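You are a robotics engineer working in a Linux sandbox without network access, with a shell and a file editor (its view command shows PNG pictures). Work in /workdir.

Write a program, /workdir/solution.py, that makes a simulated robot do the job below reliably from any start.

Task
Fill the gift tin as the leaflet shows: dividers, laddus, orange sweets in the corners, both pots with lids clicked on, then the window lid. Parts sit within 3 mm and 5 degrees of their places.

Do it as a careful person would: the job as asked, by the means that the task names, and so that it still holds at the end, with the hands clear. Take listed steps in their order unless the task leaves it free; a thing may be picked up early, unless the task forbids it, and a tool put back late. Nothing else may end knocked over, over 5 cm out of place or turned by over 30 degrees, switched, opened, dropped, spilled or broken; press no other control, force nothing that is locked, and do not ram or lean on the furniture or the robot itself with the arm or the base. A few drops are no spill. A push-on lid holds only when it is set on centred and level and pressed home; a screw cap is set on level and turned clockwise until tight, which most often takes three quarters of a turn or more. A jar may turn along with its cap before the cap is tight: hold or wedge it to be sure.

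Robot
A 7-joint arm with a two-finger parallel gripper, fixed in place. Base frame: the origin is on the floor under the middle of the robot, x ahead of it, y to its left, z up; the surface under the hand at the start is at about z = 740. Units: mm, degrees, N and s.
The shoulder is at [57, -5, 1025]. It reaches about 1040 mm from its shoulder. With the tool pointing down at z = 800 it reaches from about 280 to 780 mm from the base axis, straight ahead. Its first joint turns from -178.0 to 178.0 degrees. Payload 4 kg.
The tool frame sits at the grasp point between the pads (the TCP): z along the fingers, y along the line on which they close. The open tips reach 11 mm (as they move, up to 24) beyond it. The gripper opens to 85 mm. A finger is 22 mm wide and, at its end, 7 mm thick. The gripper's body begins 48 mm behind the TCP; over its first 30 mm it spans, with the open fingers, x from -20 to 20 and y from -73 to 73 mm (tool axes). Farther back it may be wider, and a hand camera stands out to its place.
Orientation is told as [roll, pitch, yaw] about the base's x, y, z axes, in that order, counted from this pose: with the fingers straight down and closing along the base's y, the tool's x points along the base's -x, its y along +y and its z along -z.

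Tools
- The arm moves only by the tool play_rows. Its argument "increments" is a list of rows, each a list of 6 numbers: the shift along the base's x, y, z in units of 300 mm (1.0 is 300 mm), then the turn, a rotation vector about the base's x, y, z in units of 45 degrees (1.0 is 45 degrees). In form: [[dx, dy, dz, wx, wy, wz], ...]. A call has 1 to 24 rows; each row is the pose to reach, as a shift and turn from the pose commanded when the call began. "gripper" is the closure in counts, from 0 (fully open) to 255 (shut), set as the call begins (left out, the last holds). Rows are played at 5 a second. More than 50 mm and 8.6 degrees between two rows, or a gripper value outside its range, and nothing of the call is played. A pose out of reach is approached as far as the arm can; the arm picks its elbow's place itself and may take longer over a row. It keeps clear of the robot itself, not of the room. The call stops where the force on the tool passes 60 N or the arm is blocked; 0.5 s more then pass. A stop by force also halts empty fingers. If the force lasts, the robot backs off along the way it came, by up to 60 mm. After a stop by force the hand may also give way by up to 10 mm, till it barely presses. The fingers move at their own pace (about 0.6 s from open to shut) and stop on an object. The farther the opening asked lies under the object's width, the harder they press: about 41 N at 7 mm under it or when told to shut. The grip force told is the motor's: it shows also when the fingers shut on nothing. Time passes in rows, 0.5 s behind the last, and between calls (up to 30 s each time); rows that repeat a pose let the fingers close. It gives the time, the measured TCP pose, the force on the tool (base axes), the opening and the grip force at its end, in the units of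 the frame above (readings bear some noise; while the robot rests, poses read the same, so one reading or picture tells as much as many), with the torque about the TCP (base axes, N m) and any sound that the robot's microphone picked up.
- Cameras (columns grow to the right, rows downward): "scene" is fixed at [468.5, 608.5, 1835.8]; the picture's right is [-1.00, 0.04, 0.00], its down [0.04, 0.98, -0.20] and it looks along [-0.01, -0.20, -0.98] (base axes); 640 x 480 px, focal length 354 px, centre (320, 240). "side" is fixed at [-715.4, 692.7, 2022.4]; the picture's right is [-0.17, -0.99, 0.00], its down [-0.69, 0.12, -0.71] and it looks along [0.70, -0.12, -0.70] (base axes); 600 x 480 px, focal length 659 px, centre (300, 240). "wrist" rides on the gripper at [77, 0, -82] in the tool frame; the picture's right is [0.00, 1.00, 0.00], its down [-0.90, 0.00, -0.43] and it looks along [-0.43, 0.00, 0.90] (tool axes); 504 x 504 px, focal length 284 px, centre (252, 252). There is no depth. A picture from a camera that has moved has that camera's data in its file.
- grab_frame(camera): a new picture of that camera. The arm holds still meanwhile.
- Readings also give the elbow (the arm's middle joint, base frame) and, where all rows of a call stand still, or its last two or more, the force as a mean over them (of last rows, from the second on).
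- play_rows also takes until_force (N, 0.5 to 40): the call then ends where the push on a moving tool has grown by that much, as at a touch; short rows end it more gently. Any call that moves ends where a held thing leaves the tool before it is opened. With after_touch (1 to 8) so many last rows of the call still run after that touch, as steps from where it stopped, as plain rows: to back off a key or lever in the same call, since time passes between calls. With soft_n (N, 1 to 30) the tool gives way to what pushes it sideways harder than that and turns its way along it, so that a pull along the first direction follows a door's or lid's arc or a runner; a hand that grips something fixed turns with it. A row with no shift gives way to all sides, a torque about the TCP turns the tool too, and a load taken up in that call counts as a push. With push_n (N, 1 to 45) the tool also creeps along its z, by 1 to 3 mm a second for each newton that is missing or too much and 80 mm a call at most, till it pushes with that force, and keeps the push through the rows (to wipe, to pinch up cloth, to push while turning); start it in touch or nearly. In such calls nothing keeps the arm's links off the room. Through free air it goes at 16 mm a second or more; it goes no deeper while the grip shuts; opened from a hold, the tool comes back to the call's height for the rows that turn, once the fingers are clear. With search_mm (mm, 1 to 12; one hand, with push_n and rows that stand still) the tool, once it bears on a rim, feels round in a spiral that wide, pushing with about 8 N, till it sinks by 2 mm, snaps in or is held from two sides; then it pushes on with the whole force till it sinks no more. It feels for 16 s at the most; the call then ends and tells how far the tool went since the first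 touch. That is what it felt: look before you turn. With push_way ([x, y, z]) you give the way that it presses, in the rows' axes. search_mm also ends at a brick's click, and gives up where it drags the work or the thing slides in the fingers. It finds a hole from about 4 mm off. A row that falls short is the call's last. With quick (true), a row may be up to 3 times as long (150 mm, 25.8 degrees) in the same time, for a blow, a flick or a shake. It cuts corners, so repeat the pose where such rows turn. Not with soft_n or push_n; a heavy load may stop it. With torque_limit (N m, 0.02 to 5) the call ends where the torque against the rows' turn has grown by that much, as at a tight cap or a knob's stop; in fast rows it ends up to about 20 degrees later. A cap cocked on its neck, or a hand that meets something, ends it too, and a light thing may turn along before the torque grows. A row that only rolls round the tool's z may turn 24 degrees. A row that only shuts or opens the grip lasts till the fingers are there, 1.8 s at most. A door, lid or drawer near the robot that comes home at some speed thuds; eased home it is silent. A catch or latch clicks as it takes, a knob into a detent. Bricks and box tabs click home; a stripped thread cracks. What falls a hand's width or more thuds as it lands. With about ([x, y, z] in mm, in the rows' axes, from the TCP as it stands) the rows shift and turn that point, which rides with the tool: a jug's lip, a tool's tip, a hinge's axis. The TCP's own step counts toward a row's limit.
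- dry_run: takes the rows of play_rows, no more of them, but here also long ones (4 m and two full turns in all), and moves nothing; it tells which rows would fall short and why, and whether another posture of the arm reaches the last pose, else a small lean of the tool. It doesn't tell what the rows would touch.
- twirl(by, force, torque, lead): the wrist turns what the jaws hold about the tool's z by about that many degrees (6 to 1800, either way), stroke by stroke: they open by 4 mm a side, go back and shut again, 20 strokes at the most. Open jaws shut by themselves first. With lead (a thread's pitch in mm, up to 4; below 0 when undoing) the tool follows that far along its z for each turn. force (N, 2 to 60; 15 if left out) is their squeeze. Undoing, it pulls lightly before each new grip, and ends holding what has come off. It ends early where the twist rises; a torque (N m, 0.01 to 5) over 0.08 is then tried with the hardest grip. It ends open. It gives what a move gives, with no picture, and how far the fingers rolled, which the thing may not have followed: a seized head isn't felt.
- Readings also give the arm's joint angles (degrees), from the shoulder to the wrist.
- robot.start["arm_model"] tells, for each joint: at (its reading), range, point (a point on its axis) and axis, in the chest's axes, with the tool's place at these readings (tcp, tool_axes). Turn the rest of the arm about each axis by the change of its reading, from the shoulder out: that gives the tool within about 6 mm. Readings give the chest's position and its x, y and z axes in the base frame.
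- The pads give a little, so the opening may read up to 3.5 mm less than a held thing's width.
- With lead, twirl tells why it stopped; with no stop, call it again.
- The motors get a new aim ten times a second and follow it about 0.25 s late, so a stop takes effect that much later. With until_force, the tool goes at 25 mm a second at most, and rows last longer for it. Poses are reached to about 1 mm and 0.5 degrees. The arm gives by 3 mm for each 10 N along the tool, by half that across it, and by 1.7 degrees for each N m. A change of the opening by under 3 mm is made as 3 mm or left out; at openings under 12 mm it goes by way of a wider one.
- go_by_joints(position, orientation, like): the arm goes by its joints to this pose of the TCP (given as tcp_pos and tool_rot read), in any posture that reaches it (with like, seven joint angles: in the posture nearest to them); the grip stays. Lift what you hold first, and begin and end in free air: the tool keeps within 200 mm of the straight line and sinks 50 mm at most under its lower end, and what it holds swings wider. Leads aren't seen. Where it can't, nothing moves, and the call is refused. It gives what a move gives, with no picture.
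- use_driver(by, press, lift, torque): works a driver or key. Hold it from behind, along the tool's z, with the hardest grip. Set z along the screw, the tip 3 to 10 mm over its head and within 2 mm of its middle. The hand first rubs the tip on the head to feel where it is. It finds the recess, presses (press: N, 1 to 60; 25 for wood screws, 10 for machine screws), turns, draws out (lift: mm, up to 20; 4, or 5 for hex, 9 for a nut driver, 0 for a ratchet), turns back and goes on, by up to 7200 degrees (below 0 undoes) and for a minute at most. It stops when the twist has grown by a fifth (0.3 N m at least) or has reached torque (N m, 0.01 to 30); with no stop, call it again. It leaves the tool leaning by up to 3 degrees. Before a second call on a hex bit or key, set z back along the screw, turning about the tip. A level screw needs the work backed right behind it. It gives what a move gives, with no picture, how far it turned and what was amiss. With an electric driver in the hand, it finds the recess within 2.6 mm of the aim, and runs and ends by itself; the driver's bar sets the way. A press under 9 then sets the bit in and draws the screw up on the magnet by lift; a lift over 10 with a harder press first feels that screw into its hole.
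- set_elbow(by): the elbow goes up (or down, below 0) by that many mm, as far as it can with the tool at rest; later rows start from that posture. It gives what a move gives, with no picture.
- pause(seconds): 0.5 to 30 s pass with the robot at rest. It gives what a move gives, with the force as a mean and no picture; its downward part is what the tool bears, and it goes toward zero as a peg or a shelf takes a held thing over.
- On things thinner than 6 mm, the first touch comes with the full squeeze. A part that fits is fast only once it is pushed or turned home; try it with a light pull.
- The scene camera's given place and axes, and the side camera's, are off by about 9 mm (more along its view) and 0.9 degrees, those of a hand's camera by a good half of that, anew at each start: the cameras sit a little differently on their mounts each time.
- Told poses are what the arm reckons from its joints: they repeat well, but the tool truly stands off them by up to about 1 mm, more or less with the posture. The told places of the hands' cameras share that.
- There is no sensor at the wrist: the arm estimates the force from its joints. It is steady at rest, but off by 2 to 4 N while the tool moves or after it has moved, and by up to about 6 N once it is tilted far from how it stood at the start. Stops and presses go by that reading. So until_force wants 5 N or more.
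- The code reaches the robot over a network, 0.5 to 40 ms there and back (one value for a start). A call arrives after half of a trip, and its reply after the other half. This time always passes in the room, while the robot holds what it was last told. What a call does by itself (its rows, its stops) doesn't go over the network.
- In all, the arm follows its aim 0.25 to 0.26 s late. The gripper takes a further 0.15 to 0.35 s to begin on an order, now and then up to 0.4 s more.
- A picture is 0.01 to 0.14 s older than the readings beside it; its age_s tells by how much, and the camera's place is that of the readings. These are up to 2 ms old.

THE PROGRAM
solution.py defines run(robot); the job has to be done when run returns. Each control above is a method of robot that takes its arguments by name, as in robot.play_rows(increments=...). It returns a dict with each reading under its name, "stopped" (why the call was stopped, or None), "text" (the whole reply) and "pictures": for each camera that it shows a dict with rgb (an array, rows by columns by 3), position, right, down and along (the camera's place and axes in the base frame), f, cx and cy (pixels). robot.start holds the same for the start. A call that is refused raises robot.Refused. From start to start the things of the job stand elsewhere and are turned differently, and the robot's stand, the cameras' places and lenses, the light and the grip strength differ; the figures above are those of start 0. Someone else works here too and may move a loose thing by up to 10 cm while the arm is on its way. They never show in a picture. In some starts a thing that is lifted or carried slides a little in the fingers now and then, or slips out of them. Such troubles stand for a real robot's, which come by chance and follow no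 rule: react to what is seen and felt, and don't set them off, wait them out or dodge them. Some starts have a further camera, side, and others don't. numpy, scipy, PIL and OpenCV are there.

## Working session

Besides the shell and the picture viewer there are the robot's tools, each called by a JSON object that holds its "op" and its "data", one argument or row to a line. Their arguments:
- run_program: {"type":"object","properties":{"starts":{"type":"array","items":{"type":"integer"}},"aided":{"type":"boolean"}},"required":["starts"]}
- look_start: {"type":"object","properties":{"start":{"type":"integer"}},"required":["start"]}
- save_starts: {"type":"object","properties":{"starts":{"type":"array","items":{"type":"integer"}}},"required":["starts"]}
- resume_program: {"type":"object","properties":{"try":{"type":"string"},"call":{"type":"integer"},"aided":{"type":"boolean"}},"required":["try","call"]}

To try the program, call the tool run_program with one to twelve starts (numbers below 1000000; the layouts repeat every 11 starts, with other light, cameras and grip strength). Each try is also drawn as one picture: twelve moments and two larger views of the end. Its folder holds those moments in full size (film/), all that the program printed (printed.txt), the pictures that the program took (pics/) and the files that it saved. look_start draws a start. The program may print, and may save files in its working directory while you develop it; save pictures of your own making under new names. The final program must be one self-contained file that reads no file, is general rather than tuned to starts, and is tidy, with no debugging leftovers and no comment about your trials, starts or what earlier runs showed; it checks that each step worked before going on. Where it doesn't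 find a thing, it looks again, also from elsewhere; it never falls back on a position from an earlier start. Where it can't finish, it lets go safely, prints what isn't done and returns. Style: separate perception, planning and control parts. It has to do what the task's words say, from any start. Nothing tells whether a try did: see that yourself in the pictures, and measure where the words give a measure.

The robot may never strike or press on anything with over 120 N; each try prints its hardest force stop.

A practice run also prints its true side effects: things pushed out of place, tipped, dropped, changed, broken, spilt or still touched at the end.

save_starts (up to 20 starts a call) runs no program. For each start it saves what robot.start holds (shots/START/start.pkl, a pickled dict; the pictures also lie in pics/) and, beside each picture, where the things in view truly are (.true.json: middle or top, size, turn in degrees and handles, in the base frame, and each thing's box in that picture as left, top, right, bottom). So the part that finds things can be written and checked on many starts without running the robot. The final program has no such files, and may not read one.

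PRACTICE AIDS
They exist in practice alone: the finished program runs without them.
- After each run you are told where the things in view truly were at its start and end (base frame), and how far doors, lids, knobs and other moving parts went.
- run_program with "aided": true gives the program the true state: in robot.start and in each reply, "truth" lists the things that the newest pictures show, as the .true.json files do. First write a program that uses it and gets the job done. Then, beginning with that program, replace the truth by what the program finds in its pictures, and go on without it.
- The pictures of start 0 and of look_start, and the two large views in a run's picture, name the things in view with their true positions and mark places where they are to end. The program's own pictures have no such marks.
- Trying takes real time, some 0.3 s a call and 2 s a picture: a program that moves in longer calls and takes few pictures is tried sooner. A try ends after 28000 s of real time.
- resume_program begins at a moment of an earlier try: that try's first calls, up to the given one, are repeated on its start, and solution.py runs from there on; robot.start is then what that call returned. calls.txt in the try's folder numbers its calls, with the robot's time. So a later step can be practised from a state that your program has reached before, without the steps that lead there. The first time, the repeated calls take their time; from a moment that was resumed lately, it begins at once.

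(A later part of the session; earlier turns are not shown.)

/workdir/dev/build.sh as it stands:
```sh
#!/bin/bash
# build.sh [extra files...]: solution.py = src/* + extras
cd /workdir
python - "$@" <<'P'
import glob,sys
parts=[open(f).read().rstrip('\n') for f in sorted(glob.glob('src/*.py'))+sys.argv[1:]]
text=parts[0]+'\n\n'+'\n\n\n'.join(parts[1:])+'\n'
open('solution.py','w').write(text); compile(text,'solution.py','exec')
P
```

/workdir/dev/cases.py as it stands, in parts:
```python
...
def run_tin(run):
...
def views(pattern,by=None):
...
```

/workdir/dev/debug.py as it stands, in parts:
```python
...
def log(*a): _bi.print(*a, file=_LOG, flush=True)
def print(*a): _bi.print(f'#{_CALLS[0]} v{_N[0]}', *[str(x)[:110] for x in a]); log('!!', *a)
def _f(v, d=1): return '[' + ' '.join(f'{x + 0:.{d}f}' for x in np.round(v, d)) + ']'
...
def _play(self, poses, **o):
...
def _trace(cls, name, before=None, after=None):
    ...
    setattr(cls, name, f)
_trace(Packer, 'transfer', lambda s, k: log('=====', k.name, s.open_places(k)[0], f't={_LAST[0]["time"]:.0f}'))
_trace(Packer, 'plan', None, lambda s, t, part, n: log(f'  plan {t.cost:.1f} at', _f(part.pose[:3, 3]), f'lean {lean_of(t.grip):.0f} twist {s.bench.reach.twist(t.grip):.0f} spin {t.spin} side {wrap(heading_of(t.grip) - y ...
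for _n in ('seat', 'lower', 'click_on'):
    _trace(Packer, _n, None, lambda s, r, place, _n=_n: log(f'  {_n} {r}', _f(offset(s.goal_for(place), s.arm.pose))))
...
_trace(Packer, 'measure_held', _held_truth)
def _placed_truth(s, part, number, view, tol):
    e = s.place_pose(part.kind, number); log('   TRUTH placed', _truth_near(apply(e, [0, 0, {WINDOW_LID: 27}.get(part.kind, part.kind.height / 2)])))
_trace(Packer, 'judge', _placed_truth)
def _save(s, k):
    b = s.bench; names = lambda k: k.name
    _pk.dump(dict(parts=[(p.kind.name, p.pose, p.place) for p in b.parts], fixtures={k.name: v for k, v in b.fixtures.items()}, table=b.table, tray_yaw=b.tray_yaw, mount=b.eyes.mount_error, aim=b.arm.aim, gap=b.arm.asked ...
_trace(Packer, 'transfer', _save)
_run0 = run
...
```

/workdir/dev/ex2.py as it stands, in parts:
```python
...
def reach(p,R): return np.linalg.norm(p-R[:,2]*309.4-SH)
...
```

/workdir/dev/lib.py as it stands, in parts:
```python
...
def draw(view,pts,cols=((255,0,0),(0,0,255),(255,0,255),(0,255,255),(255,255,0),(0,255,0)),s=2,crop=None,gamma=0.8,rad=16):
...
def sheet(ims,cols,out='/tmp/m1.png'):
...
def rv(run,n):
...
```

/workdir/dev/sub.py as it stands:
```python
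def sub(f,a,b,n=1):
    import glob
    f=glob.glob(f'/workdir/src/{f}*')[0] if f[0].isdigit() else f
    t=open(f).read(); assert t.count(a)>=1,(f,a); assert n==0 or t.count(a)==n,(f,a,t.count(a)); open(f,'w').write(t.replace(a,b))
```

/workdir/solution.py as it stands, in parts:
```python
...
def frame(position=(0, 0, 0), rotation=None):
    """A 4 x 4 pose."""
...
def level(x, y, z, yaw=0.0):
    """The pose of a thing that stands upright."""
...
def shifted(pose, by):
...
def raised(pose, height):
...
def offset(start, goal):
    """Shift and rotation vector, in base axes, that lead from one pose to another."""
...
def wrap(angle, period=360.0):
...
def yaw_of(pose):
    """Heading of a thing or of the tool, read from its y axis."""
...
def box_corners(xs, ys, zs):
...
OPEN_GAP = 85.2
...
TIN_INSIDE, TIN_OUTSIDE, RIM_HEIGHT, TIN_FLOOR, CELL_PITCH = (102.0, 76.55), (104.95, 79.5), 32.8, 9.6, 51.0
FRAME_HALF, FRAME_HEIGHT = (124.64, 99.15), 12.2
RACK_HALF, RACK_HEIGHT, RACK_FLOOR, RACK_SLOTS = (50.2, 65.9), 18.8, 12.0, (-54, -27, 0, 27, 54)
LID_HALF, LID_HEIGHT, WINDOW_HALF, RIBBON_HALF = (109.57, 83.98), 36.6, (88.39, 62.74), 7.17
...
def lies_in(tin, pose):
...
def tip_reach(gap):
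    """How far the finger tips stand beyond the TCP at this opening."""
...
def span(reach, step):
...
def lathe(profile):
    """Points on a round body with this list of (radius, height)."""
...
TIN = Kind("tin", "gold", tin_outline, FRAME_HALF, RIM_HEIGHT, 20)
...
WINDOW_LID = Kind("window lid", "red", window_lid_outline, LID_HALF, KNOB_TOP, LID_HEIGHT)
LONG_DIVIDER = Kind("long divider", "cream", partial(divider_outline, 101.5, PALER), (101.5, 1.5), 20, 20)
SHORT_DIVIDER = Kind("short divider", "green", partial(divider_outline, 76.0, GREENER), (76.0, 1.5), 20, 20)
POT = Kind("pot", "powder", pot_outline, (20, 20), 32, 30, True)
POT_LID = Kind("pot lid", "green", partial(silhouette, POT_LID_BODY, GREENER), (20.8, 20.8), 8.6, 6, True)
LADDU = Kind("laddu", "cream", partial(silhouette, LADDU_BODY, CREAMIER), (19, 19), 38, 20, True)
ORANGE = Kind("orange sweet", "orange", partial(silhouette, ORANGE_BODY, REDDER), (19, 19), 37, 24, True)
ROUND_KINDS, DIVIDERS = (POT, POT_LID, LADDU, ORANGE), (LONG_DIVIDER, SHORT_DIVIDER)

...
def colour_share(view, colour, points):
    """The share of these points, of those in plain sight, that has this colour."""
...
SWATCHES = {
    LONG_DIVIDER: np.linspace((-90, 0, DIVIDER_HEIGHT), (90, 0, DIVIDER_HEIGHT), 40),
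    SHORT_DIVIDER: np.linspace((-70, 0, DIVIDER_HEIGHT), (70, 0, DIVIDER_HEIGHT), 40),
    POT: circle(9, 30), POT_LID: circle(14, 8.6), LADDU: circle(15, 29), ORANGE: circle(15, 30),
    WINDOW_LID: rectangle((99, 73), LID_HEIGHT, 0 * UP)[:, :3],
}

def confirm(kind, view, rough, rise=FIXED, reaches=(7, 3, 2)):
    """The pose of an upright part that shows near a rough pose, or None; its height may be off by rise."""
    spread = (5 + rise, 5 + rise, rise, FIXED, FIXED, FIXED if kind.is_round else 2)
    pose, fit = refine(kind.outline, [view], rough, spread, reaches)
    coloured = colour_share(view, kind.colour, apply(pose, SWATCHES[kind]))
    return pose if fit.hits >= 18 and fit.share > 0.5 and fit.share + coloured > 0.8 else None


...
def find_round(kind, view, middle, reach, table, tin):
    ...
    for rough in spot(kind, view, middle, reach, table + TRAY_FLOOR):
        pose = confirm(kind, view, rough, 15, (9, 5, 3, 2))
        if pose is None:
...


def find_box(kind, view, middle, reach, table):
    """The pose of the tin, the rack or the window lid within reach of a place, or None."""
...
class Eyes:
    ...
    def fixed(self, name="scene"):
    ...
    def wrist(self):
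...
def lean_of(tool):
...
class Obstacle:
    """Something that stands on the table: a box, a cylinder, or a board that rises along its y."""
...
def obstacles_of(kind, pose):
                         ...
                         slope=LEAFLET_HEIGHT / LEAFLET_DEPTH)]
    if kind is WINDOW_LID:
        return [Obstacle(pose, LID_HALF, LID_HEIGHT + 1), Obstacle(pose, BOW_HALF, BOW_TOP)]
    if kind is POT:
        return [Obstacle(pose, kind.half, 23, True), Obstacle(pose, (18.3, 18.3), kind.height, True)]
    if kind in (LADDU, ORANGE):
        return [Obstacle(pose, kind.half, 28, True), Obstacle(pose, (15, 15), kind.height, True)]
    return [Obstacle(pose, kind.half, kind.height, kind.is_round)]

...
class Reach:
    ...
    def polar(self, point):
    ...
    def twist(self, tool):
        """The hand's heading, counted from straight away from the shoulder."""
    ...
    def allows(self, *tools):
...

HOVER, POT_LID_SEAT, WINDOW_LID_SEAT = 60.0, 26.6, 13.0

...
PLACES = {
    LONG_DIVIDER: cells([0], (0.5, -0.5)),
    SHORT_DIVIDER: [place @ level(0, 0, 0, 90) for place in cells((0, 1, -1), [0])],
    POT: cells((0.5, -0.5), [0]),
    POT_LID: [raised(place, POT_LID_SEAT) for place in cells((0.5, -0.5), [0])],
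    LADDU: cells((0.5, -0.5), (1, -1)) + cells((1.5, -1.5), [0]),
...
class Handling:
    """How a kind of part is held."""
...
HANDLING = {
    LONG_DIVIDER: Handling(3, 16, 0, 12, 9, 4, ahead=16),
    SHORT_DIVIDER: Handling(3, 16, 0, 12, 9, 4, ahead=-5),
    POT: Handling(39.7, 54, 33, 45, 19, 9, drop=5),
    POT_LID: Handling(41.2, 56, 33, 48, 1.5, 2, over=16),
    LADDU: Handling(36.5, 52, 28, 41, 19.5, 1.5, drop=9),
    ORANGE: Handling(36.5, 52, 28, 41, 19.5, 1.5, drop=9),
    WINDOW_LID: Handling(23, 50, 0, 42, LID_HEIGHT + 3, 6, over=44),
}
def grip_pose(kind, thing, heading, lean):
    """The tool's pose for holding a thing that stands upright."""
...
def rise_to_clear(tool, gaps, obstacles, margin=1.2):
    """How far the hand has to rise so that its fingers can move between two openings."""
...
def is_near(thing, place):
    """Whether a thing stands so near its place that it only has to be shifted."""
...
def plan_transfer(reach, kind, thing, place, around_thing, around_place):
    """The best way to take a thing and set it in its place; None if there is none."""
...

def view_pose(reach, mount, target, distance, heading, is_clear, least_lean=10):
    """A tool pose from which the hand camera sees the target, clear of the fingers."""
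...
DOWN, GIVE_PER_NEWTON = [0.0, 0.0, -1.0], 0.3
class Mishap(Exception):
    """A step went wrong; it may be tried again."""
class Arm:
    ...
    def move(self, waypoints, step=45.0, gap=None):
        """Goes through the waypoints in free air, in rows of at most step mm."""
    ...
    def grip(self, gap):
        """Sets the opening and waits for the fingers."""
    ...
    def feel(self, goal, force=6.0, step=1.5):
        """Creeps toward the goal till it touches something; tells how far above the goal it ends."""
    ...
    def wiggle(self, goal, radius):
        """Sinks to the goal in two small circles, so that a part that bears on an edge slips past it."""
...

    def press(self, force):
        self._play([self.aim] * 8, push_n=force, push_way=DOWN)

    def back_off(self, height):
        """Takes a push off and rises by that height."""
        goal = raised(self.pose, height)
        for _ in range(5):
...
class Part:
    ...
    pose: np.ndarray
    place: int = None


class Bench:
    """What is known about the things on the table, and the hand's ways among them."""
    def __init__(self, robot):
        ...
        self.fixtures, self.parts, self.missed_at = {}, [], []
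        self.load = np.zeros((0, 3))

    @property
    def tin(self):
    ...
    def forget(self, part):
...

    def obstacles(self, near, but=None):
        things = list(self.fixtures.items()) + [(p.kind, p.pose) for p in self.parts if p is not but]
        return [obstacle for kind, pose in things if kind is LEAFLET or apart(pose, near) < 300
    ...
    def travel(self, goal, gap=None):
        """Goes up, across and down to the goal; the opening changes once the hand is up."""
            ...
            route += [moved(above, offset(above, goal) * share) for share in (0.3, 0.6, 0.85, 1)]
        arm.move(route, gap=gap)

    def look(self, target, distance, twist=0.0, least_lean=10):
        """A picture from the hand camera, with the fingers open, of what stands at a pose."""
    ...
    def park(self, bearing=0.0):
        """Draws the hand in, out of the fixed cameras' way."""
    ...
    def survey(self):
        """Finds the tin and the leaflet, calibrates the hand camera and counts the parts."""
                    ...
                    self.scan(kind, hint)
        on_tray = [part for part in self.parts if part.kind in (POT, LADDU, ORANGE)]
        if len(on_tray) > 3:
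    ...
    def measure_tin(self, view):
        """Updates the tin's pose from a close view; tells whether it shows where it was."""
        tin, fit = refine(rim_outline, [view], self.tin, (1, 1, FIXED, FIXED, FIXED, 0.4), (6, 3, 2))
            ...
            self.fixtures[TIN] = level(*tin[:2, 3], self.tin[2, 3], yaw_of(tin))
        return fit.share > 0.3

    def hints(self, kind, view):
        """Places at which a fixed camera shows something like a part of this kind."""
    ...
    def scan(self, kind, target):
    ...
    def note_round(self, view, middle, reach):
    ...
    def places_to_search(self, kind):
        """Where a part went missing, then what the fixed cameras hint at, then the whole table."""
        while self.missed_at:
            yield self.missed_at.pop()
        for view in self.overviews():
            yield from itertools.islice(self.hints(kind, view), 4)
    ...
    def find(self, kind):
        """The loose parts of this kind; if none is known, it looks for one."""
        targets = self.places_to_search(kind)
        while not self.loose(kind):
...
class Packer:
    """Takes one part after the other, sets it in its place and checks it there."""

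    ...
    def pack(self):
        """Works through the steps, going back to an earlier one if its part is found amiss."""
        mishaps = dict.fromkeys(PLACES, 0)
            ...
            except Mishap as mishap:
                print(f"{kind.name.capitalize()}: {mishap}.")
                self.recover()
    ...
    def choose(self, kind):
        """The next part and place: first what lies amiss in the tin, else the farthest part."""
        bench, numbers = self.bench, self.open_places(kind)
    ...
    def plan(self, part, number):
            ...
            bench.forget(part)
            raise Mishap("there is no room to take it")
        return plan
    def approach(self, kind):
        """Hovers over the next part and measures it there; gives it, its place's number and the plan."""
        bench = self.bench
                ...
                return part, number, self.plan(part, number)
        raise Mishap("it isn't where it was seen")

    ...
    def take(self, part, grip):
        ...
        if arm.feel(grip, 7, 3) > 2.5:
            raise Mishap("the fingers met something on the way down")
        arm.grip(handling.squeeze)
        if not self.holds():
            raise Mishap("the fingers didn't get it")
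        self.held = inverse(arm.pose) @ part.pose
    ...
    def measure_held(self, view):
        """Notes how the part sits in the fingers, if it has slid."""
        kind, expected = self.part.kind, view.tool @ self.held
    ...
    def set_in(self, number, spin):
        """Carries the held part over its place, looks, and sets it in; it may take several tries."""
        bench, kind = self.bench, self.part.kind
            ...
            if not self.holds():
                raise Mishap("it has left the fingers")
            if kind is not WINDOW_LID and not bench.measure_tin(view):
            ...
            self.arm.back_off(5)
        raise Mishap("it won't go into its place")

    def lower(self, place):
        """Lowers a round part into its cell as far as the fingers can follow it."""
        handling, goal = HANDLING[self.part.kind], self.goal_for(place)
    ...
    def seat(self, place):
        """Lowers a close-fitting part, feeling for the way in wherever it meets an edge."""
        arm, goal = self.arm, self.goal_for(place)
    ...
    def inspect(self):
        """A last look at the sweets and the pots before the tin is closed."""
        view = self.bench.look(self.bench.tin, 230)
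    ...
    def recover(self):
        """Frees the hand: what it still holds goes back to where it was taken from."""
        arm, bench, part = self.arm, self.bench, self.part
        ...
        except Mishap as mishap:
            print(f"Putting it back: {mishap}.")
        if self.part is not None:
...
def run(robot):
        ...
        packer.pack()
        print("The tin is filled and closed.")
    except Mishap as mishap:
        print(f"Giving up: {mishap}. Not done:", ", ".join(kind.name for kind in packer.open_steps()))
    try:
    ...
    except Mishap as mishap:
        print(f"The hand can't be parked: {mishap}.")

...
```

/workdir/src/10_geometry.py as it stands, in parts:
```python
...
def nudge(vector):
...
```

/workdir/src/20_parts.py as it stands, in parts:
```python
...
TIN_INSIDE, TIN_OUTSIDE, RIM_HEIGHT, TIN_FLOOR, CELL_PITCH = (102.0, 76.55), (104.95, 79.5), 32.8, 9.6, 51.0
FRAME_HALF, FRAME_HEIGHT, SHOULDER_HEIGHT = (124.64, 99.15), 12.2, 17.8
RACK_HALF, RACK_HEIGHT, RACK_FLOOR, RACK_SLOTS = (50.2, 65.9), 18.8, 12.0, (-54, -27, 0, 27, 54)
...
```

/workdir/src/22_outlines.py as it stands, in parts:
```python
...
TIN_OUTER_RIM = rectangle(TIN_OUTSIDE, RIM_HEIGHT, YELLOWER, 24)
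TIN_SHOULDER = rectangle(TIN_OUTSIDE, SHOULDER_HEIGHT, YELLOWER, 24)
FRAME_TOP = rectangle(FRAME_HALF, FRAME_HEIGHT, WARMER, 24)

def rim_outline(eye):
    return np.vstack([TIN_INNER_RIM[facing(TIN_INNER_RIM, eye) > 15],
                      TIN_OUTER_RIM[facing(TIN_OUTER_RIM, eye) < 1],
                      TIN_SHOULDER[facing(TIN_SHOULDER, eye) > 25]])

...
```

View /tmp/m1.png

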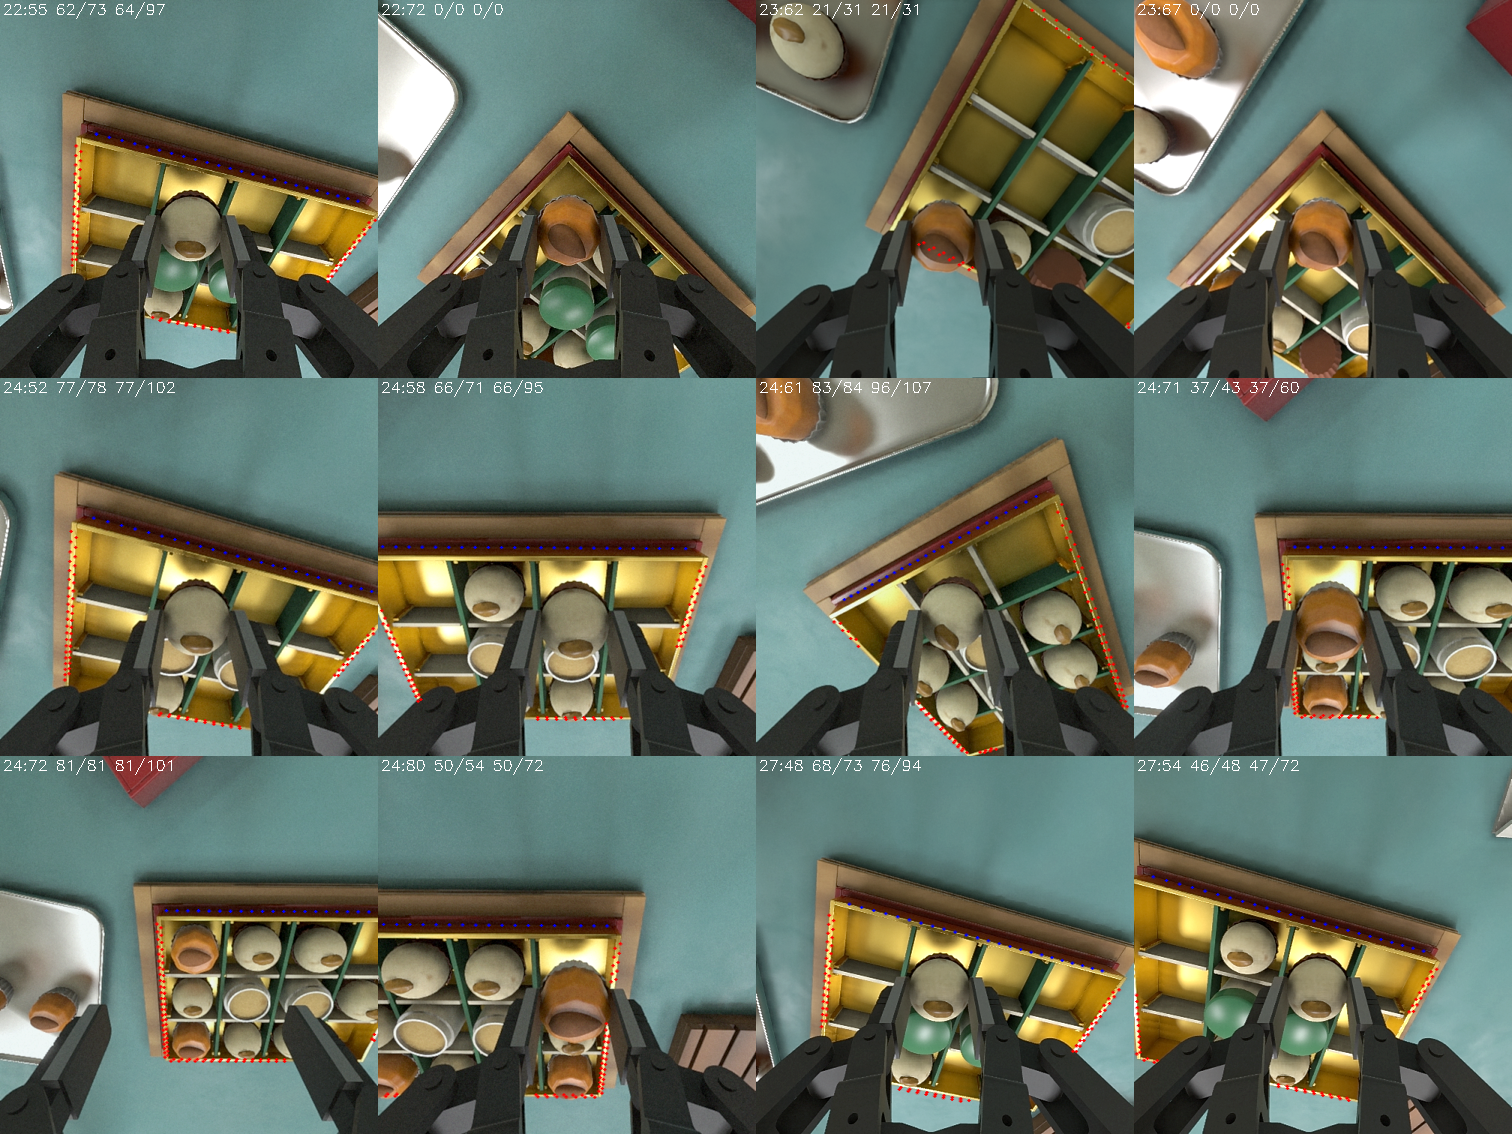

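```bash
cd /workdir; cat > /tmp/b6.py <<'P'
exec(open('/workdir/dev/cases.py').read())
ims=[]
for r,n in (('012_start24',52),('012_start22',72),('012_start22',3),('012_start24',4)):
    run='/workdir/runs/'+r; v=rv(run,n); tin=run_tin(run)
    if n<5:
        m=re.search(r'mount \[(.*?)\]',open(run+'/log.txt').read()); v.camera=v.tool@CAMERA_MOUNT@nudge(np.array(m[1].split(),float))
    eye=(inverse(tin)@v.camera)[:3,3]; print(eye)
    P=[]
    for half,z in ((TIN_OUTSIDE,32.8),(TIN_OUTSIDE,17.8),(np.add(TIN_OUTSIDE,3.5),17.8)):
        e=rectangle(half,z,UP,12); P.append(v.project(apply(tin,e[facing(e,eye)>0][:,:3])))
    c=P[0][len(P[0])//5] if len(P[0]) else (252,252)
    ims.append(draw(v,P,s=5,crop=(c,150,90),gamma=.55,rad=24))
sheet(ims,2)
P
python /tmp/b6.py
```

```text
[  48.9  -123.99  149.37]
[116.02 -92.08 174.26]
[-13.43  -2.47 245.88]
[ 14.79   4.66 234.66]
```

View /tmp/m1.png

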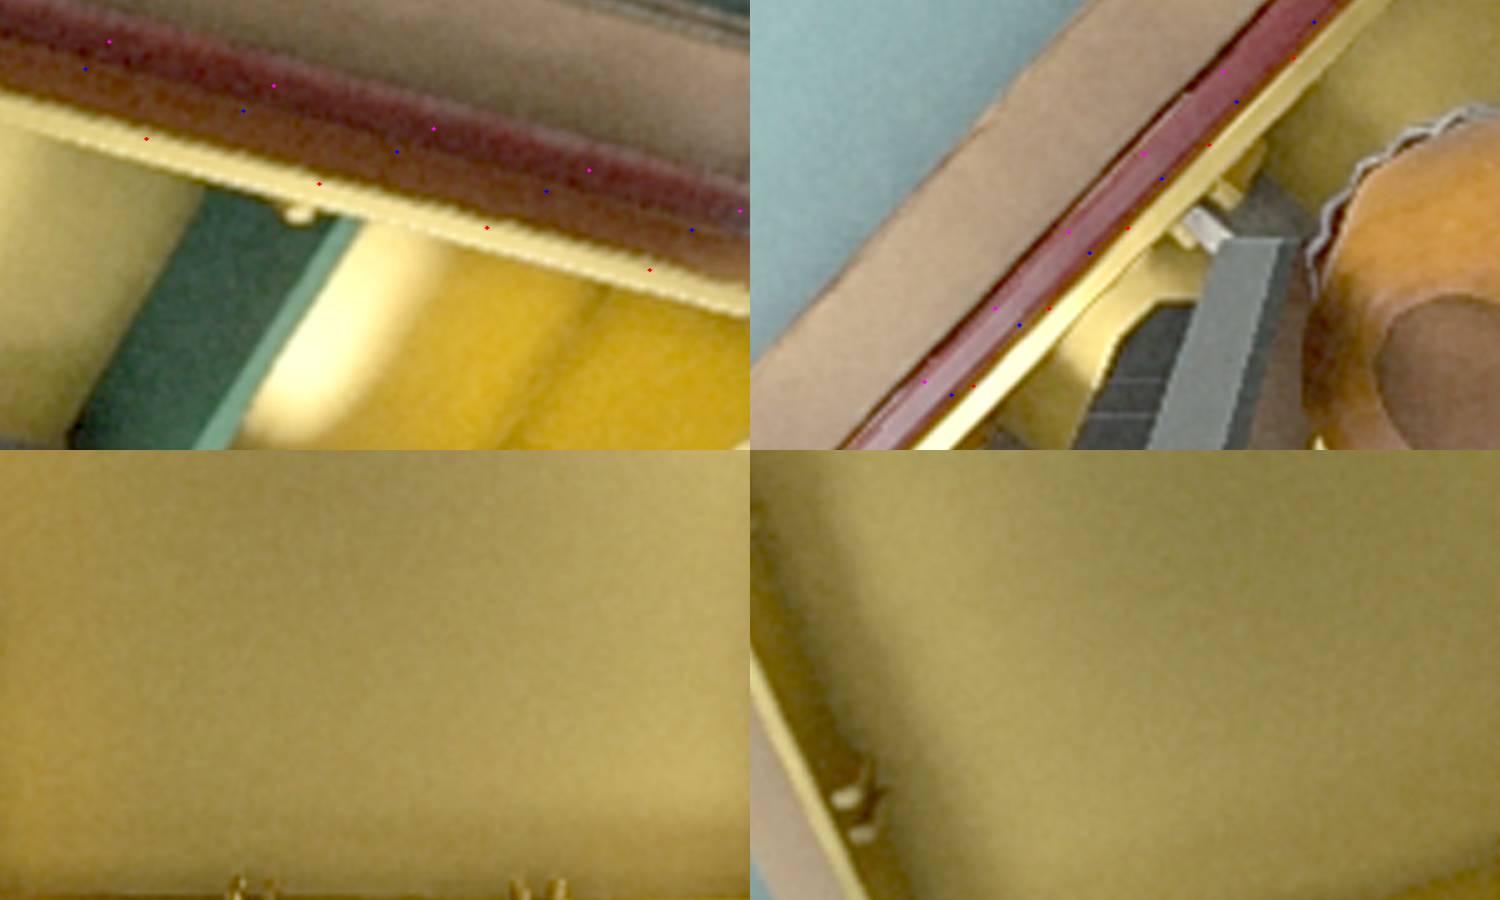

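```bash
cd /workdir; python - <<'P'
exec(open('dev/sub.py').read())
sub('22','''TIN_SHOULDER = rectangle(TIN_OUTSIDE, SHOULDER_HEIGHT, YELLOWER, 24)
''','')
sub('22','''    return np.vstack([TIN_INNER_RIM[facing(TIN_INNER_RIM, eye) > 15],
                      TIN_OUTER_RIM[facing(TIN_OUTER_RIM, eye) < 1],
                      TIN_SHOULDER[facing(TIN_SHOULDER, eye) > 25]])''','''    return np.vstack([TIN_INNER_RIM[facing(TIN_INNER_RIM, eye) > 15], TIN_OUTER_RIM])''')
sub('20','''FRAME_HALF, FRAME_HEIGHT, SHOULDER_HEIGHT = (124.64, 99.15), 12.2, 17.8''','''FRAME_HALF, FRAME_HEIGHT = (124.64, 99.15), 12.2''')
P
cat > /tmp/b4.py <<'P'
exec(open('/workdir/dev/cases.py').read())
rows=[]
for v,tin in views('012*','check|set_in'):
    if v.gap<30 and v.gap>20: continue
    old=lambda eye: np.vstack([TIN_INNER_RIM[facing(TIN_INNER_RIM, eye) > 15],TIN_OUTER_RIM[facing(TIN_OUTER_RIM, eye) < 1]])
    sh=lambda eye: TIN_OUTER_RIM[facing(TIN_OUTER_RIM, eye) >= 1]
    p0,f0=refine(old,[v],tin,(1,1,FIXED,FIXED,FIXED,.4)); p1,f1=refine(rim_outline,[v],tin,(1,1,FIXED,FIXED,FIXED,.4))
    p2,f2=refine(sh,[v],p0,(2,2,FIXED,FIXED,FIXED,FIXED))
    rows.append((f0.visible,f0.share,f1.visible,f1.share,apart(p0,p1),apart(p1,tin),f2.visible,f2.share,apart(p2,p0)))
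a=np.array(rows); print(len(a)); print(np.percentile(a,[0,2,10,50,90,98,100],axis=0).T); b=a[(a[:,6]>8)&(a[:,0]>25)]; print(len(b),np.percentile(b[:,7:],[2,10,50,90,98],axis=0).T)
P
python /tmp/b4.py
```

```text
235
[[  0.     0.68  69.    98.   147.   161.28 175.  ]
 [  0.     0.34   0.77   0.9    0.98   1.     1.  ]
 [ 25.    33.    69.4  106.   148.   161.28 175.  ]
 [  0.5    0.63   0.78   0.9    0.98   1.     1.  ]
 [  0.     0.     0.     0.     0.47   1.13   1.27]
 [  0.14   0.27   0.67   1.21   1.53   1.72   3.19]
 [  0.     0.     0.     0.    24.    26.6   43.  ]
 [  0.     0.     0.     0.     0.92   1.     1.  ]
 [  0.     0.     0.     0.     0.57   1.16   1.29]]
37 [[0.71 0.79 0.94 1.   1.  ]
 [0.02 0.08 0.56 1.14 1.26]]
```

```bash
cd /workdir; python - <<'P'
exec(open('dev/sub.py').read())
# measuring
sub('24','''def confirm(kind, view, rough, rise=FIXED, reaches=(7, 3, 2)):
    """The pose of an upright part that shows near a rough pose, or None; its height may be off by rise."""
    spread = (5 + rise, 5 + rise, rise, FIXED, FIXED, FIXED if kind.is_round else 2)
    pose, fit = refine(kind.outline, [view], rough, spread, reaches)
    coloured = colour_share(view, kind.colour, apply(pose, SWATCHES[kind]))
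    return pose if fit.hits >= 18 and fit.share > 0.5 and fit.share + coloured > 0.8 else None
''','''def standing(kind, rise=FIXED):
    """The spread of an upright part whose height may be off by rise."""
    return 5 + rise, 5 + rise, rise, FIXED, FIXED, FIXED if kind.is_round else 2


def confirm(kind, view, rough, spread=None, reaches=(7, 3, 2)):
    """The pose of a part that shows near a rough pose, or None."""
    found, best = None, 0.8
    for inside in (None, kind.colour) if kind in SWEETS else (None,):
        pose, fit = refine(kind.outline, [view], rough, spread or standing(kind), reaches, inside=inside)
        coloured = colour_share(view, kind.colour, apply(pose, SWATCHES[kind]))
        if fit.hits >= 18 and fit.share > 0.45 and coloured > 0.15 and fit.share + coloured > best:
            found, best = pose, fit.share + coloured
    return found
''')
sub('24','confirm(kind, view, rough, 15, (9, 5, 3, 2))','confirm(kind, view, rough, standing(kind, 15), (9, 5, 3, 2))')
sub('22','''ROUND_KINDS, DIVIDERS = (POT, POT_LID, LADDU, ORANGE), (LONG_DIVIDER, SHORT_DIVIDER)''','''SWEETS, DIVIDERS = (LADDU, ORANGE), (LONG_DIVIDER, SHORT_DIVIDER)
ROUND_KINDS = (POT, POT_LID) + SWEETS''')
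# planning
sub('30','''        return [Obstacle(pose, kind.half, 23, True), Obstacle(pose, (18.3, 18.3), kind.height, True)]
    if kind in (LADDU, ORANGE):''','''        return [Obstacle(pose, (21.5, 21.5), kind.height, True)]
    if kind is POT_LID:
        return [Obstacle(pose, (23, 23), kind.height, True)]
    if kind in SWEETS:''')
sub('31','60.0, 26.6, 13.0','60.0, 26.6, 18.2')
sub('31','''    POT: Handling(39.7, 54, 33, 45, 19, 9, drop=5),
    POT_LID: Handling(41.2, 56, 33, 48, 1.5, 2, over=16),
    LADDU: Handling(36.5, 52, 28, 41, 19.5, 1.5, drop=9),
    ORANGE: Handling(36.5, 52, 28, 41, 19.5, 1.5, drop=9),
    WINDOW_LID: Handling(23, 50, 0, 42, LID_HEIGHT + 3, 6, over=44),''','''    POT: Handling(39.7, 54, 33, 45, 19, 9, over=41, drop=5),
    POT_LID: Handling(41.2, 56, 33, 48, 1.5, 2),
    LADDU: Handling(36.5, 52, 28, 41, 19.5, 1.5, over=41, drop=9),
    ORANGE: Handling(36.5, 52, 28, 41, 19.5, 1.5, over=41, drop=9),
    WINDOW_LID: Handling(26, 50, 0, 42, LID_HEIGHT + 3, 6, over=39),''')
sub('31','''def view_pose(''','''def plan_centring(reach, kind, thing, place, around):
    """The tool's pose and opening for shutting the fingers on a round part so that it slides to its place."""
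    handling, miss, best = HANDLING[kind], offset(place, thing)[:3], (np.inf, None, None)
    for lean, heading in itertools.product(range(0, 40, 6), range(0, 360, 15)):
        tool = grip_pose(kind, place, yaw_of(place) + heading, lean)
        pushed, left = abs(miss @ tool[:3, 1]), abs(miss @ np.cross(UP, tool[:3, 1]))
        gap = handling.width + 2 * pushed + 4
        cost = left + 0.03 * lean + abs(reach.twist(tool)) / 400
        if cost < best[0] and reach.allows(tool, raised(tool, HOVER)):
            rise = rise_to_clear(tool, (gap, handling.width), around)
            if rise < handling.higher + 6 and cost + 0.1 * rise < best[0]:
                best = cost + 0.1 * rise, raised(tool, rise), gap
    return best[1:]


def view_pose(''')
# control
sub('40','''    def press(self, force):
        self._play([self.aim] * 8, push_n=force, push_way=DOWN)
''','''    def press(self, force):
        """Pushes straight down; the arm's sideways give is made up for afterwards."""
        start = self.pose
        self._play([self.aim] * 6, push_n=force, push_way=DOWN)
        self._play([shifted(self.aim, offset(self.pose, start)[:3] * (1, 1, 0))] * 3, push_n=force, push_way=DOWN)
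''')
# bench
sub('50','''    place: int = None
''','''    place: int = None
    clicked: bool = False
''')
sub('50','''        arm.move(route, gap=gap)''','''        arm.move(route, 20 if len(self.load) else 45, gap)''')
sub('50','''    def hints(self, kind, view):''','''    def find_tin(self):
        """Looks for the tin again; what sits in it has gone along."""
        tin = find_box(TIN, self.look(self.tin, 300), self.tin[:3, 3], 200, self.table)
        if tin is None:
            raise Mishap("the tin wasn't found")
        tin = level(*tin[:3, 3], yaw_of(self.tin) + wrap(yaw_of(tin) - yaw_of(self.tin), 180))
        for part in self.parts:
            if lies_in(self.tin, part.pose):
                part.pose = tin @ inverse(self.tin) @ part.pose
        self.fixtures[TIN], self.tin_in_doubt = tin, False

    def hints(self, kind, view):''')
sub('50','''        """Updates the tin's pose from a close view; tells whether it shows where it was."""''','''        """Updates the tin's pose from a close view."""''')
sub('50','''        return fit.share > 0.3
''','''        elif fit.visible > 20 and fit.share < 0.3:
            self.tin_in_doubt = True
            raise Mishap("the tin isn't where it was")
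''')
sub('50','''        self.load = np.zeros((0, 3))

    @property''','''        self.tin_in_doubt = False
        self.load = np.zeros((0, 3))

    @property''')
sub('50','''        if kind is WINDOW_LID:
            self.note(kind, find_box(kind, view, target[:3, 3], 200, self.table))
''','''        if kind is WINDOW_LID:
            self.note(kind, find_box(kind, view, target[:3, 3], 200, self.table))
        if not kind.is_round:
            for place in PLACES[kind]:
                self.note(kind, confirm(kind, view, self.tin @ place, SEATED[kind]))
''')
sub('50','''        """Where a part went missing, then what the fixed cameras hint at, then the whole table."""
        while self.missed_at:
            yield self.missed_at.pop()
''','''        """What the fixed cameras hint at, then the whole table."""
''')
sub('50','''        """The loose parts of this kind; if none is known, it looks for one."""
''','''        """The loose parts of this kind, after a look wherever something has gone astray."""
        if self.tin_in_doubt:
            self.find_tin()
        while self.missed_at:
            self.scan(kind, self.missed_at.pop())
''')
sub('50','in (POT, LADDU, ORANGE)]','in (POT,) + SWEETS]')
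sub('24','''def confirm(kind''','''# How a part may be off in its place: a divider's ends are guided, but it may not be quite down.
SEATED = {kind: standing(kind) for kind in ROUND_KINDS}
SEATED.update(dict.fromkeys(DIVIDERS, (1, FIXED, 6, FIXED, 3, FIXED)), )
SEATED[WINDOW_LID] = (5, 5, 5, 2, 2, 2)


def confirm(kind''')
sub('24','''SEATED = {kind: standing(kind) for kind in ROUND_KINDS}
SEATED.update(dict.fromkeys(DIVIDERS, (1, FIXED, 6, FIXED, 3, FIXED)), )
SEATED[WINDOW_LID] = (5, 5, 5, 2, 2, 2)''','''SEATED = {WINDOW_LID: (5, 5, 5, 2, 2, 2), **dict.fromkeys(DIVIDERS, (1, FIXED, 6, FIXED, 3, FIXED)),
          **dict.fromkeys(ROUND_KINDS, standing(POT))}''')
P
cat > src/60_packer.py <<'P'
# ----------------------------------------------------------------------------------------------
# The job: moving the parts into the tin
# ----------------------------------------------------------------------------------------------

# A part counts as sitting in its place within these limits; they ease with each try at centring it.
TOLERANCES, HEIGHT_TOLERANCE, TILT_TOLERANCE = (1.8, 1.8, 2.2, 2.6), 2.8, 3.0
ENTRY_HEIGHT, MISHAPS_PER_STEP = 25.0, 10


class Packer:
    """Takes one part after the other, sets it in its place and checks it there."""

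    def __init__(self, bench):
        self.bench, self.arm, self.eyes = bench, bench.arm, bench.eyes
        self.part = self.held = None

    def open_places(self, kind):
        taken = [part.place for part in self.bench.parts if part.kind is kind]
        return [number for number in range(len(PLACES[kind])) if number not in taken]

    def open_steps(self):
        return [kind for kind in PLACES if self.open_places(kind)]

    def place_pose(self, kind, number):
        return self.bench.tin @ PLACES[kind][number]

    def pack(self):
        """Works through the steps, going back to an earlier one if its part is found amiss."""
        mishaps = dict.fromkeys(PLACES, 0)
        while self.open_steps():
            kind = self.open_steps()[0]
            try:
                self.fill_place(kind)
            except Mishap as mishap:
                print(f"{kind.name.capitalize()}: {mishap}.")
                self.recover()
                mishaps[kind] += 1
                if mishaps[kind] > MISHAPS_PER_STEP:
                    raise

    def fill_place(self, kind):
        part, number = self.choose(kind)
        in_place = is_near(part.pose, self.place_pose(kind, number)) and (kind is not POT_LID or part.clicked)
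        if not in_place or not (kind.is_round or self.sits(part, number, self.look_at(kind, number))):
            if kind is WINDOW_LID and not in_place:
                self.inspect()
            part, number = self.transfer(kind)
        self.settle(part, number)

    def transfer(self, kind):
        part, number, plan = self.approach(kind)
        self.take(part, plan.grip)
        self.set_in(number, plan.spin)
        self.let_go()
        if kind is POT_LID and not part.clicked:
            self.press_home(part)
        return part, number

    # Taking

    def choose(self, kind):
        """The next part and place: first what lies amiss in the tin, else the farthest part."""
        bench, numbers = self.bench, self.open_places(kind)
        part = max(bench.find(kind), key=lambda p: (lies_in(bench.tin, p.pose), bench.reach.polar(p.pose[:3, 3])[0]))
        if not lies_in(bench.tin, part.pose):
            return part, numbers[0]
        number = min(numbers, key=lambda n: apart(self.place_pose(kind, n), part.pose))
        place_yaw = yaw_of(self.place_pose(kind, number))
        turned = 0 if kind.is_round else wrap(yaw_of(part.pose) - place_yaw, 180)
        part.pose = level(*part.pose[:3, 3], place_yaw + turned)
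        return part, number

    def around(self, pose, part):
        """What the fingers have to keep clear of near a pose, when they handle this part."""
        own = [p for p in self.bench.parts if p is part and p.kind is not WINDOW_LID
               or p.kind is POT and part.kind is POT_LID and apart(p.pose, pose) < 15]
        return self.bench.obstacles(pose, own)

    def plan(self, part, number):
        bench, place = self.bench, self.place_pose(part.kind, number)
        around_place = [] if part.kind is WINDOW_LID else self.around(place, part)
        plan = plan_transfer(bench.reach, part.kind, part.pose, place, self.around(part.pose, part), around_place)
        if plan is None:
            bench.forget(part)
            raise Mishap("there is no room to take it")
        return plan

    def approach(self, kind):
        """Hovers over the next part and measures it there; gives it, its place's number and the plan."""
        bench = self.bench
        for _ in range(6):
            part, number = self.choose(kind)
            bench.travel(raised(self.plan(part, number).grip, HOVER), OPEN_GAP)
            view = self.eyes.wrist()
            pose = confirm(kind, view, part.pose)
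            if pose is None:
                bench.forget(part)
            bench.note_round(view, part.pose, 120)
            if pose is not None:
                part.pose = pose
                return part, number, self.plan(part, number)
        raise Mishap("it isn't where it was seen")

    def holds(self):
        handling = HANDLING[self.part.kind]
        return handling.squeeze + 1.5 < self.arm.gap < handling.approach - 6

    def straddle(self, tool, gap):
        """Lowers the open fingers to a pose."""
        self.bench.travel(raised(tool, 45), gap)
        if self.arm.feel(tool, 7, 3) > 2.5:
            raise Mishap("the fingers met something on the way down")

    def take(self, part, grip):
        arm, handling = self.arm, HANDLING[part.kind]
        self.part = part
        self.straddle(grip, handling.approach)
        arm.grip(handling.squeeze)
        if not self.holds():
            raise Mishap("the fingers didn't get it")
        self.held = inverse(arm.pose) @ part.pose
        self.held[1, 3] = 0
        along, across = (span(half, half / 2) for half in part.kind.half)
        self.bench.load = apply(self.held, box_corners(along, across, [0]))

    # Setting in

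    def goal_for(self, place):
        return place @ inverse(self.held)

    def measure_held(self, view):
        """Notes how the part sits in the fingers, if it has slid."""
        kind, expected = self.part.kind, view.tool @ self.held
        if kind.is_round:
            spread = (3, 3, 3, FIXED, FIXED, FIXED)
        else:
            spread = (3, 3, 3, 2, 2, 3) if kind is WINDOW_LID else (3, 1, 1, FIXED, FIXED, 0.5)
        pose, fit = refine(kind.outline, [view], expected, spread, (8, 4, 2),
                           inside=kind.colour if kind in SWEETS else None)
        if fit.share > 0.45 and not (kind in SWEETS and np.linalg.norm(offset(pose, expected)[:3]) < 2):
            self.held = inverse(view.tool) @ pose
        if kind.is_round:
            view.hide(apply(view.tool @ self.held, lathe([(kind.half[0], 0), (kind.half[0], kind.height)])))

    def target(self, number, spin, view=None):
        """Where the held part has to go; a pot lid goes where its pot stands in the view."""
        kind = self.part.kind
        place = self.place_pose(kind, number) @ level(0, 0, 0, spin)
        if kind is POT_LID:
            pot = next(p for p in self.bench.parts if p.kind is POT and p.place == number)
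            if view is not None:
                pose, fit = refine(POT.outline, [view], pot.pose, standing(POT), (7, 3, 2))
                pot.pose = pose if fit.hits > 14 and fit.share > 0.55 else pot.pose
            place[:2, 3] = pot.pose[:2, 3]
        return place

    def set_in(self, number, spin):
        """Carries the held part over its place, looks, and sets it in; it may take several tries."""
        bench, kind = self.bench, self.part.kind
        handling = HANDLING[kind]
        for _ in range(3):
            bench.travel(raised(self.goal_for(self.target(number, spin)), handling.over))
            view = self.eyes.wrist()
            if not self.holds():
                raise Mishap("it has left the fingers")
            self.measure_held(view)
            if kind is not WINDOW_LID:
                bench.measure_tin(view)
            place = self.target(number, spin, view)
            self.arm.move([raised(self.goal_for(place), handling.over - 2)], 5)
            lower = self.cap if kind is POT_LID else self.lower if kind.is_round else self.seat
            if lower(place):
                return
            self.arm.back_off(5)
        bench.missed_at.append(place)
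        raise Mishap("it won't go into its place")

    def lower(self, place):
        """Lowers a round part into its cell as far as the fingers can follow it."""
        handling, goal = HANDLING[self.part.kind], self.goal_for(place)
        drop = rise_to_clear(goal, (handling.release, handling.width), self.around(place, self.part))
        return self.arm.feel(raised(goal, drop), 6, 2.5) < 4 and self.holds()

    def seat(self, place):
        """Lowers a close-fitting part, feeling for the way in wherever it meets an edge."""
        arm, goal = self.arm, self.goal_for(place)
        height, stalls = arm.feel(raised(goal, ENTRY_HEIGHT), 6, 2.5) + ENTRY_HEIGHT, 0
        while height > 6 and stalls < 10 and self.holds():
            arm.wiggle(raised(goal, height - 3), min(1 + 0.4 * stalls, 3))
            stalls = stalls + 1 if arm.pose[2, 3] - goal[2, 3] > height - 1 else 0
            height = arm.pose[2, 3] - goal[2, 3]
        return height <= 6 and self.holds() and arm.feel(raised(goal, -4)) < 8

    def cap(self, place):
        """Sets a pot lid on with a light push; tells whether it has slipped over the pot's neck."""
        arm, goal, clicks = self.arm, self.goal_for(place), self.arm.clicks
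        if arm.feel(raised(goal, -4)) > 9:
            return False
        arm.press(10)
        self.part.clicked = arm.clicks > clicks
        return self.holds() and (self.part.clicked or arm.pose[2, 3] < goal[2, 3] + 3)

    def press_home(self, lid):
        """Presses on the middle of a pot lid with the finger tips, ever harder, till it clicks."""
        arm, clicks = self.arm, self.arm.clicks
        rotation = arm.pose[:3, :3]
        tool = frame(raised(lid.pose, POT_LID.height)[:3, 3] - rotation[:, 2] * tip_reach(PRESS_GAP), rotation)
        tool = raised(tool, 11 * np.sin(np.radians(lean_of(tool))))
        arm.move([raised(arm.aim, 16), raised(tool, 8)], 8)
        arm.grip(PRESS_GAP)
        arm.feel(raised(tool, -5))
        for force in (15, 22, 30, 38, 45):
            if arm.clicks == clicks:
                arm.press(force)
        lid.clicked = arm.clicks > clicks
        arm.back_off(8)
        if not lid.clicked:
            raise Mishap("it doesn't click")

    def let_go(self):
        self.part.pose = self.arm.pose @ self.held
        self.arm.grip(HANDLING[self.part.kind].release)
        self.part = self.held = None
        self.bench.load = np.zeros((0, 3))

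    # Checking and recovering

    def look_at(self, kind, number):
        """A view that suits a place: from straight above, or at a slant for a divider's height."""
        bench, place = self.bench, self.place_pose(kind, number)
        if kind is WINDOW_LID:
            return bench.look(place, 230)
        if kind in DIVIDERS:
            place = min((place @ level(0, side, 0) for side in (80, -80)), key=partial(apart, bench.tin))
        view = bench.look(place, 160, least_lean=16)
        bench.measure_tin(view)
        return view

    def sits(self, part, number, view, tolerance=TOLERANCES[-1]):
        """Whether the view shows the part in its place; it is booked there or as loose accordingly."""
        place = self.place_pose(part.kind, number)
        pose = confirm(part.kind, view, place, SEATED[part.kind])
        part.place = None
        if pose is None:
            self.bench.forget(part)
            raise Mishap(f"no {part.kind.name} shows in its place")
        part.pose, miss = pose, offset(place, pose)
        if np.hypot(*miss[:2]) < tolerance and abs(miss[2]) < HEIGHT_TOLERANCE and max(abs(miss[3:])) < TILT_TOLERANCE:
            part.place = number
        return part.place is not None

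    def settle(self, part, number):
        """Checks a part in its place, and pushes a round one to the middle of its cell if need be."""
        kind = part.kind
        for tolerance in TOLERANCES if kind.is_round else TOLERANCES[-1:]:
            if self.sits(part, number, self.look_at(kind, number), tolerance):
                return
            if tolerance < TOLERANCES[-1]:
                self.centre(part, self.place_pose(kind, number))
        raise Mishap("it sits off its place")

    def centre(self, part, place):
        tool, gap = plan_centring(self.bench.reach, part.kind, part.pose, place, self.around(place, part))
        if tool is None:
            raise Mishap("there is no room to centre it")
        self.straddle(tool, gap)
        self.arm.grip(HANDLING[part.kind].squeeze)
        self.arm.grip(HANDLING[part.kind].release)

    def inspect(self):
        """A last look at the sweets and the pots before the tin is closed."""
        view = self.bench.look(self.bench.tin, 200, least_lean=16)
        self.bench.measure_tin(view)
        for part in list(self.bench.parts):
            if part.kind in (POT_LID,) + SWEETS and part.place is not None:
                place = self.place_pose(part.kind, part.place)
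                pose = confirm(part.kind, view, place)
                if pose is None or apart(pose, place) > 2.3:
                    self.settle(part, part.place)

    def recover(self):
        """Frees the hand: what it still holds goes back to where it was taken from."""
        arm, bench, part = self.arm, self.bench, self.part
        if part is None:
            return
        try:
            if self.held is not None and self.holds():
                bench.travel(raised(self.goal_for(part.pose), 45))
                self.seat(part.pose) if part.kind in DIVIDERS else arm.feel(self.goal_for(part.pose), 6, 2.5)
                self.let_go()
        except Mishap as mishap:
            print(f"Putting it back: {mishap}.")
        if self.part is not None:
            if self.held is not None:
                part.pose = level(*(arm.pose @ self.held)[:2, 3], bench.table)
            bench.forget(part)
            arm.grip(max(arm.asked_gap, HANDLING[part.kind].release))
            self.part = self.held = None
            bench.load = np.zeros((0, 3))


def run(robot):
    bench = Bench(robot)
    packer = Packer(bench)
    try:
        bench.survey()
        packer.pack()
        print("The tin is filled and closed.")
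    except Mishap as mishap:
        print(f"Giving up: {mishap}. Not done:", ", ".join(kind.name for kind in packer.open_steps()))
    try:
        bench.park()
    except Mishap as mishap:
        print(f"The hand can't be parked: {mishap}.")
P
python - <<'P'
exec(open('/workdir/dev/sub.py').read())
sub('50','def obstacles(self, near, but=None):','def obstacles(self, near, but=()):')
sub('50','if p is not but]','if p not in but]')
sub('60','ENTRY_HEIGHT, MISHAPS_PER_STEP = 25.0, 10','ENTRY_HEIGHT, PRESS_GAP, MISHAPS_PER_STEP = 25.0, 14.0, 10')
f='/workdir/dev/debug.py'
sub(f,"_trace(Packer, 'transfer', lambda s, k: log(","_trace(Packer, 'fill_place', lambda s, k: log(")
sub(f,"('seat', 'lower', 'click_on')","('seat', 'lower', 'cap')")
sub(f,"def _placed_truth(s, part, number, view, tol):","def _placed_truth(s, part, number, view, *tol):")
sub(f,"_trace(Packer, 'judge', _placed_truth)","""_trace(Packer, 'sits', _placed_truth, lambda s, r, part, number, *a: log(f'  sits {r} {part.kind.name} {number}', _f(offset(s.place_pose(part.kind, number), part.pose))))
_trace(Packer, 'centre', lambda s, part, place: log('  centre', part.kind.name))""")
sub(f,"_trace(Packer, 'transfer', _save)","_trace(Packer, 'fill_place', _save)")
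sub(f,"(p.kind.name, p.pose, p.place) for","(p.kind.name, p.pose, p.place, p.clicked) for")
P
cat > dev/t5.py <<'P'
# practice overlay: no whole-table search; on a lost part, record the truth round it and stop
def _places(self,kind):
    self.park(); yield from itertools.islice(self.hints(kind,self.eyes.fixed()),2)
Bench.places_to_search=_places
MISHAPS_PER_STEP=3
P
dev/build.sh dev/debug.py dev/t5.py; python -m pyflakes solution.py 2>&1 | head
```

```text
python3.13: No module named pyflakes
```

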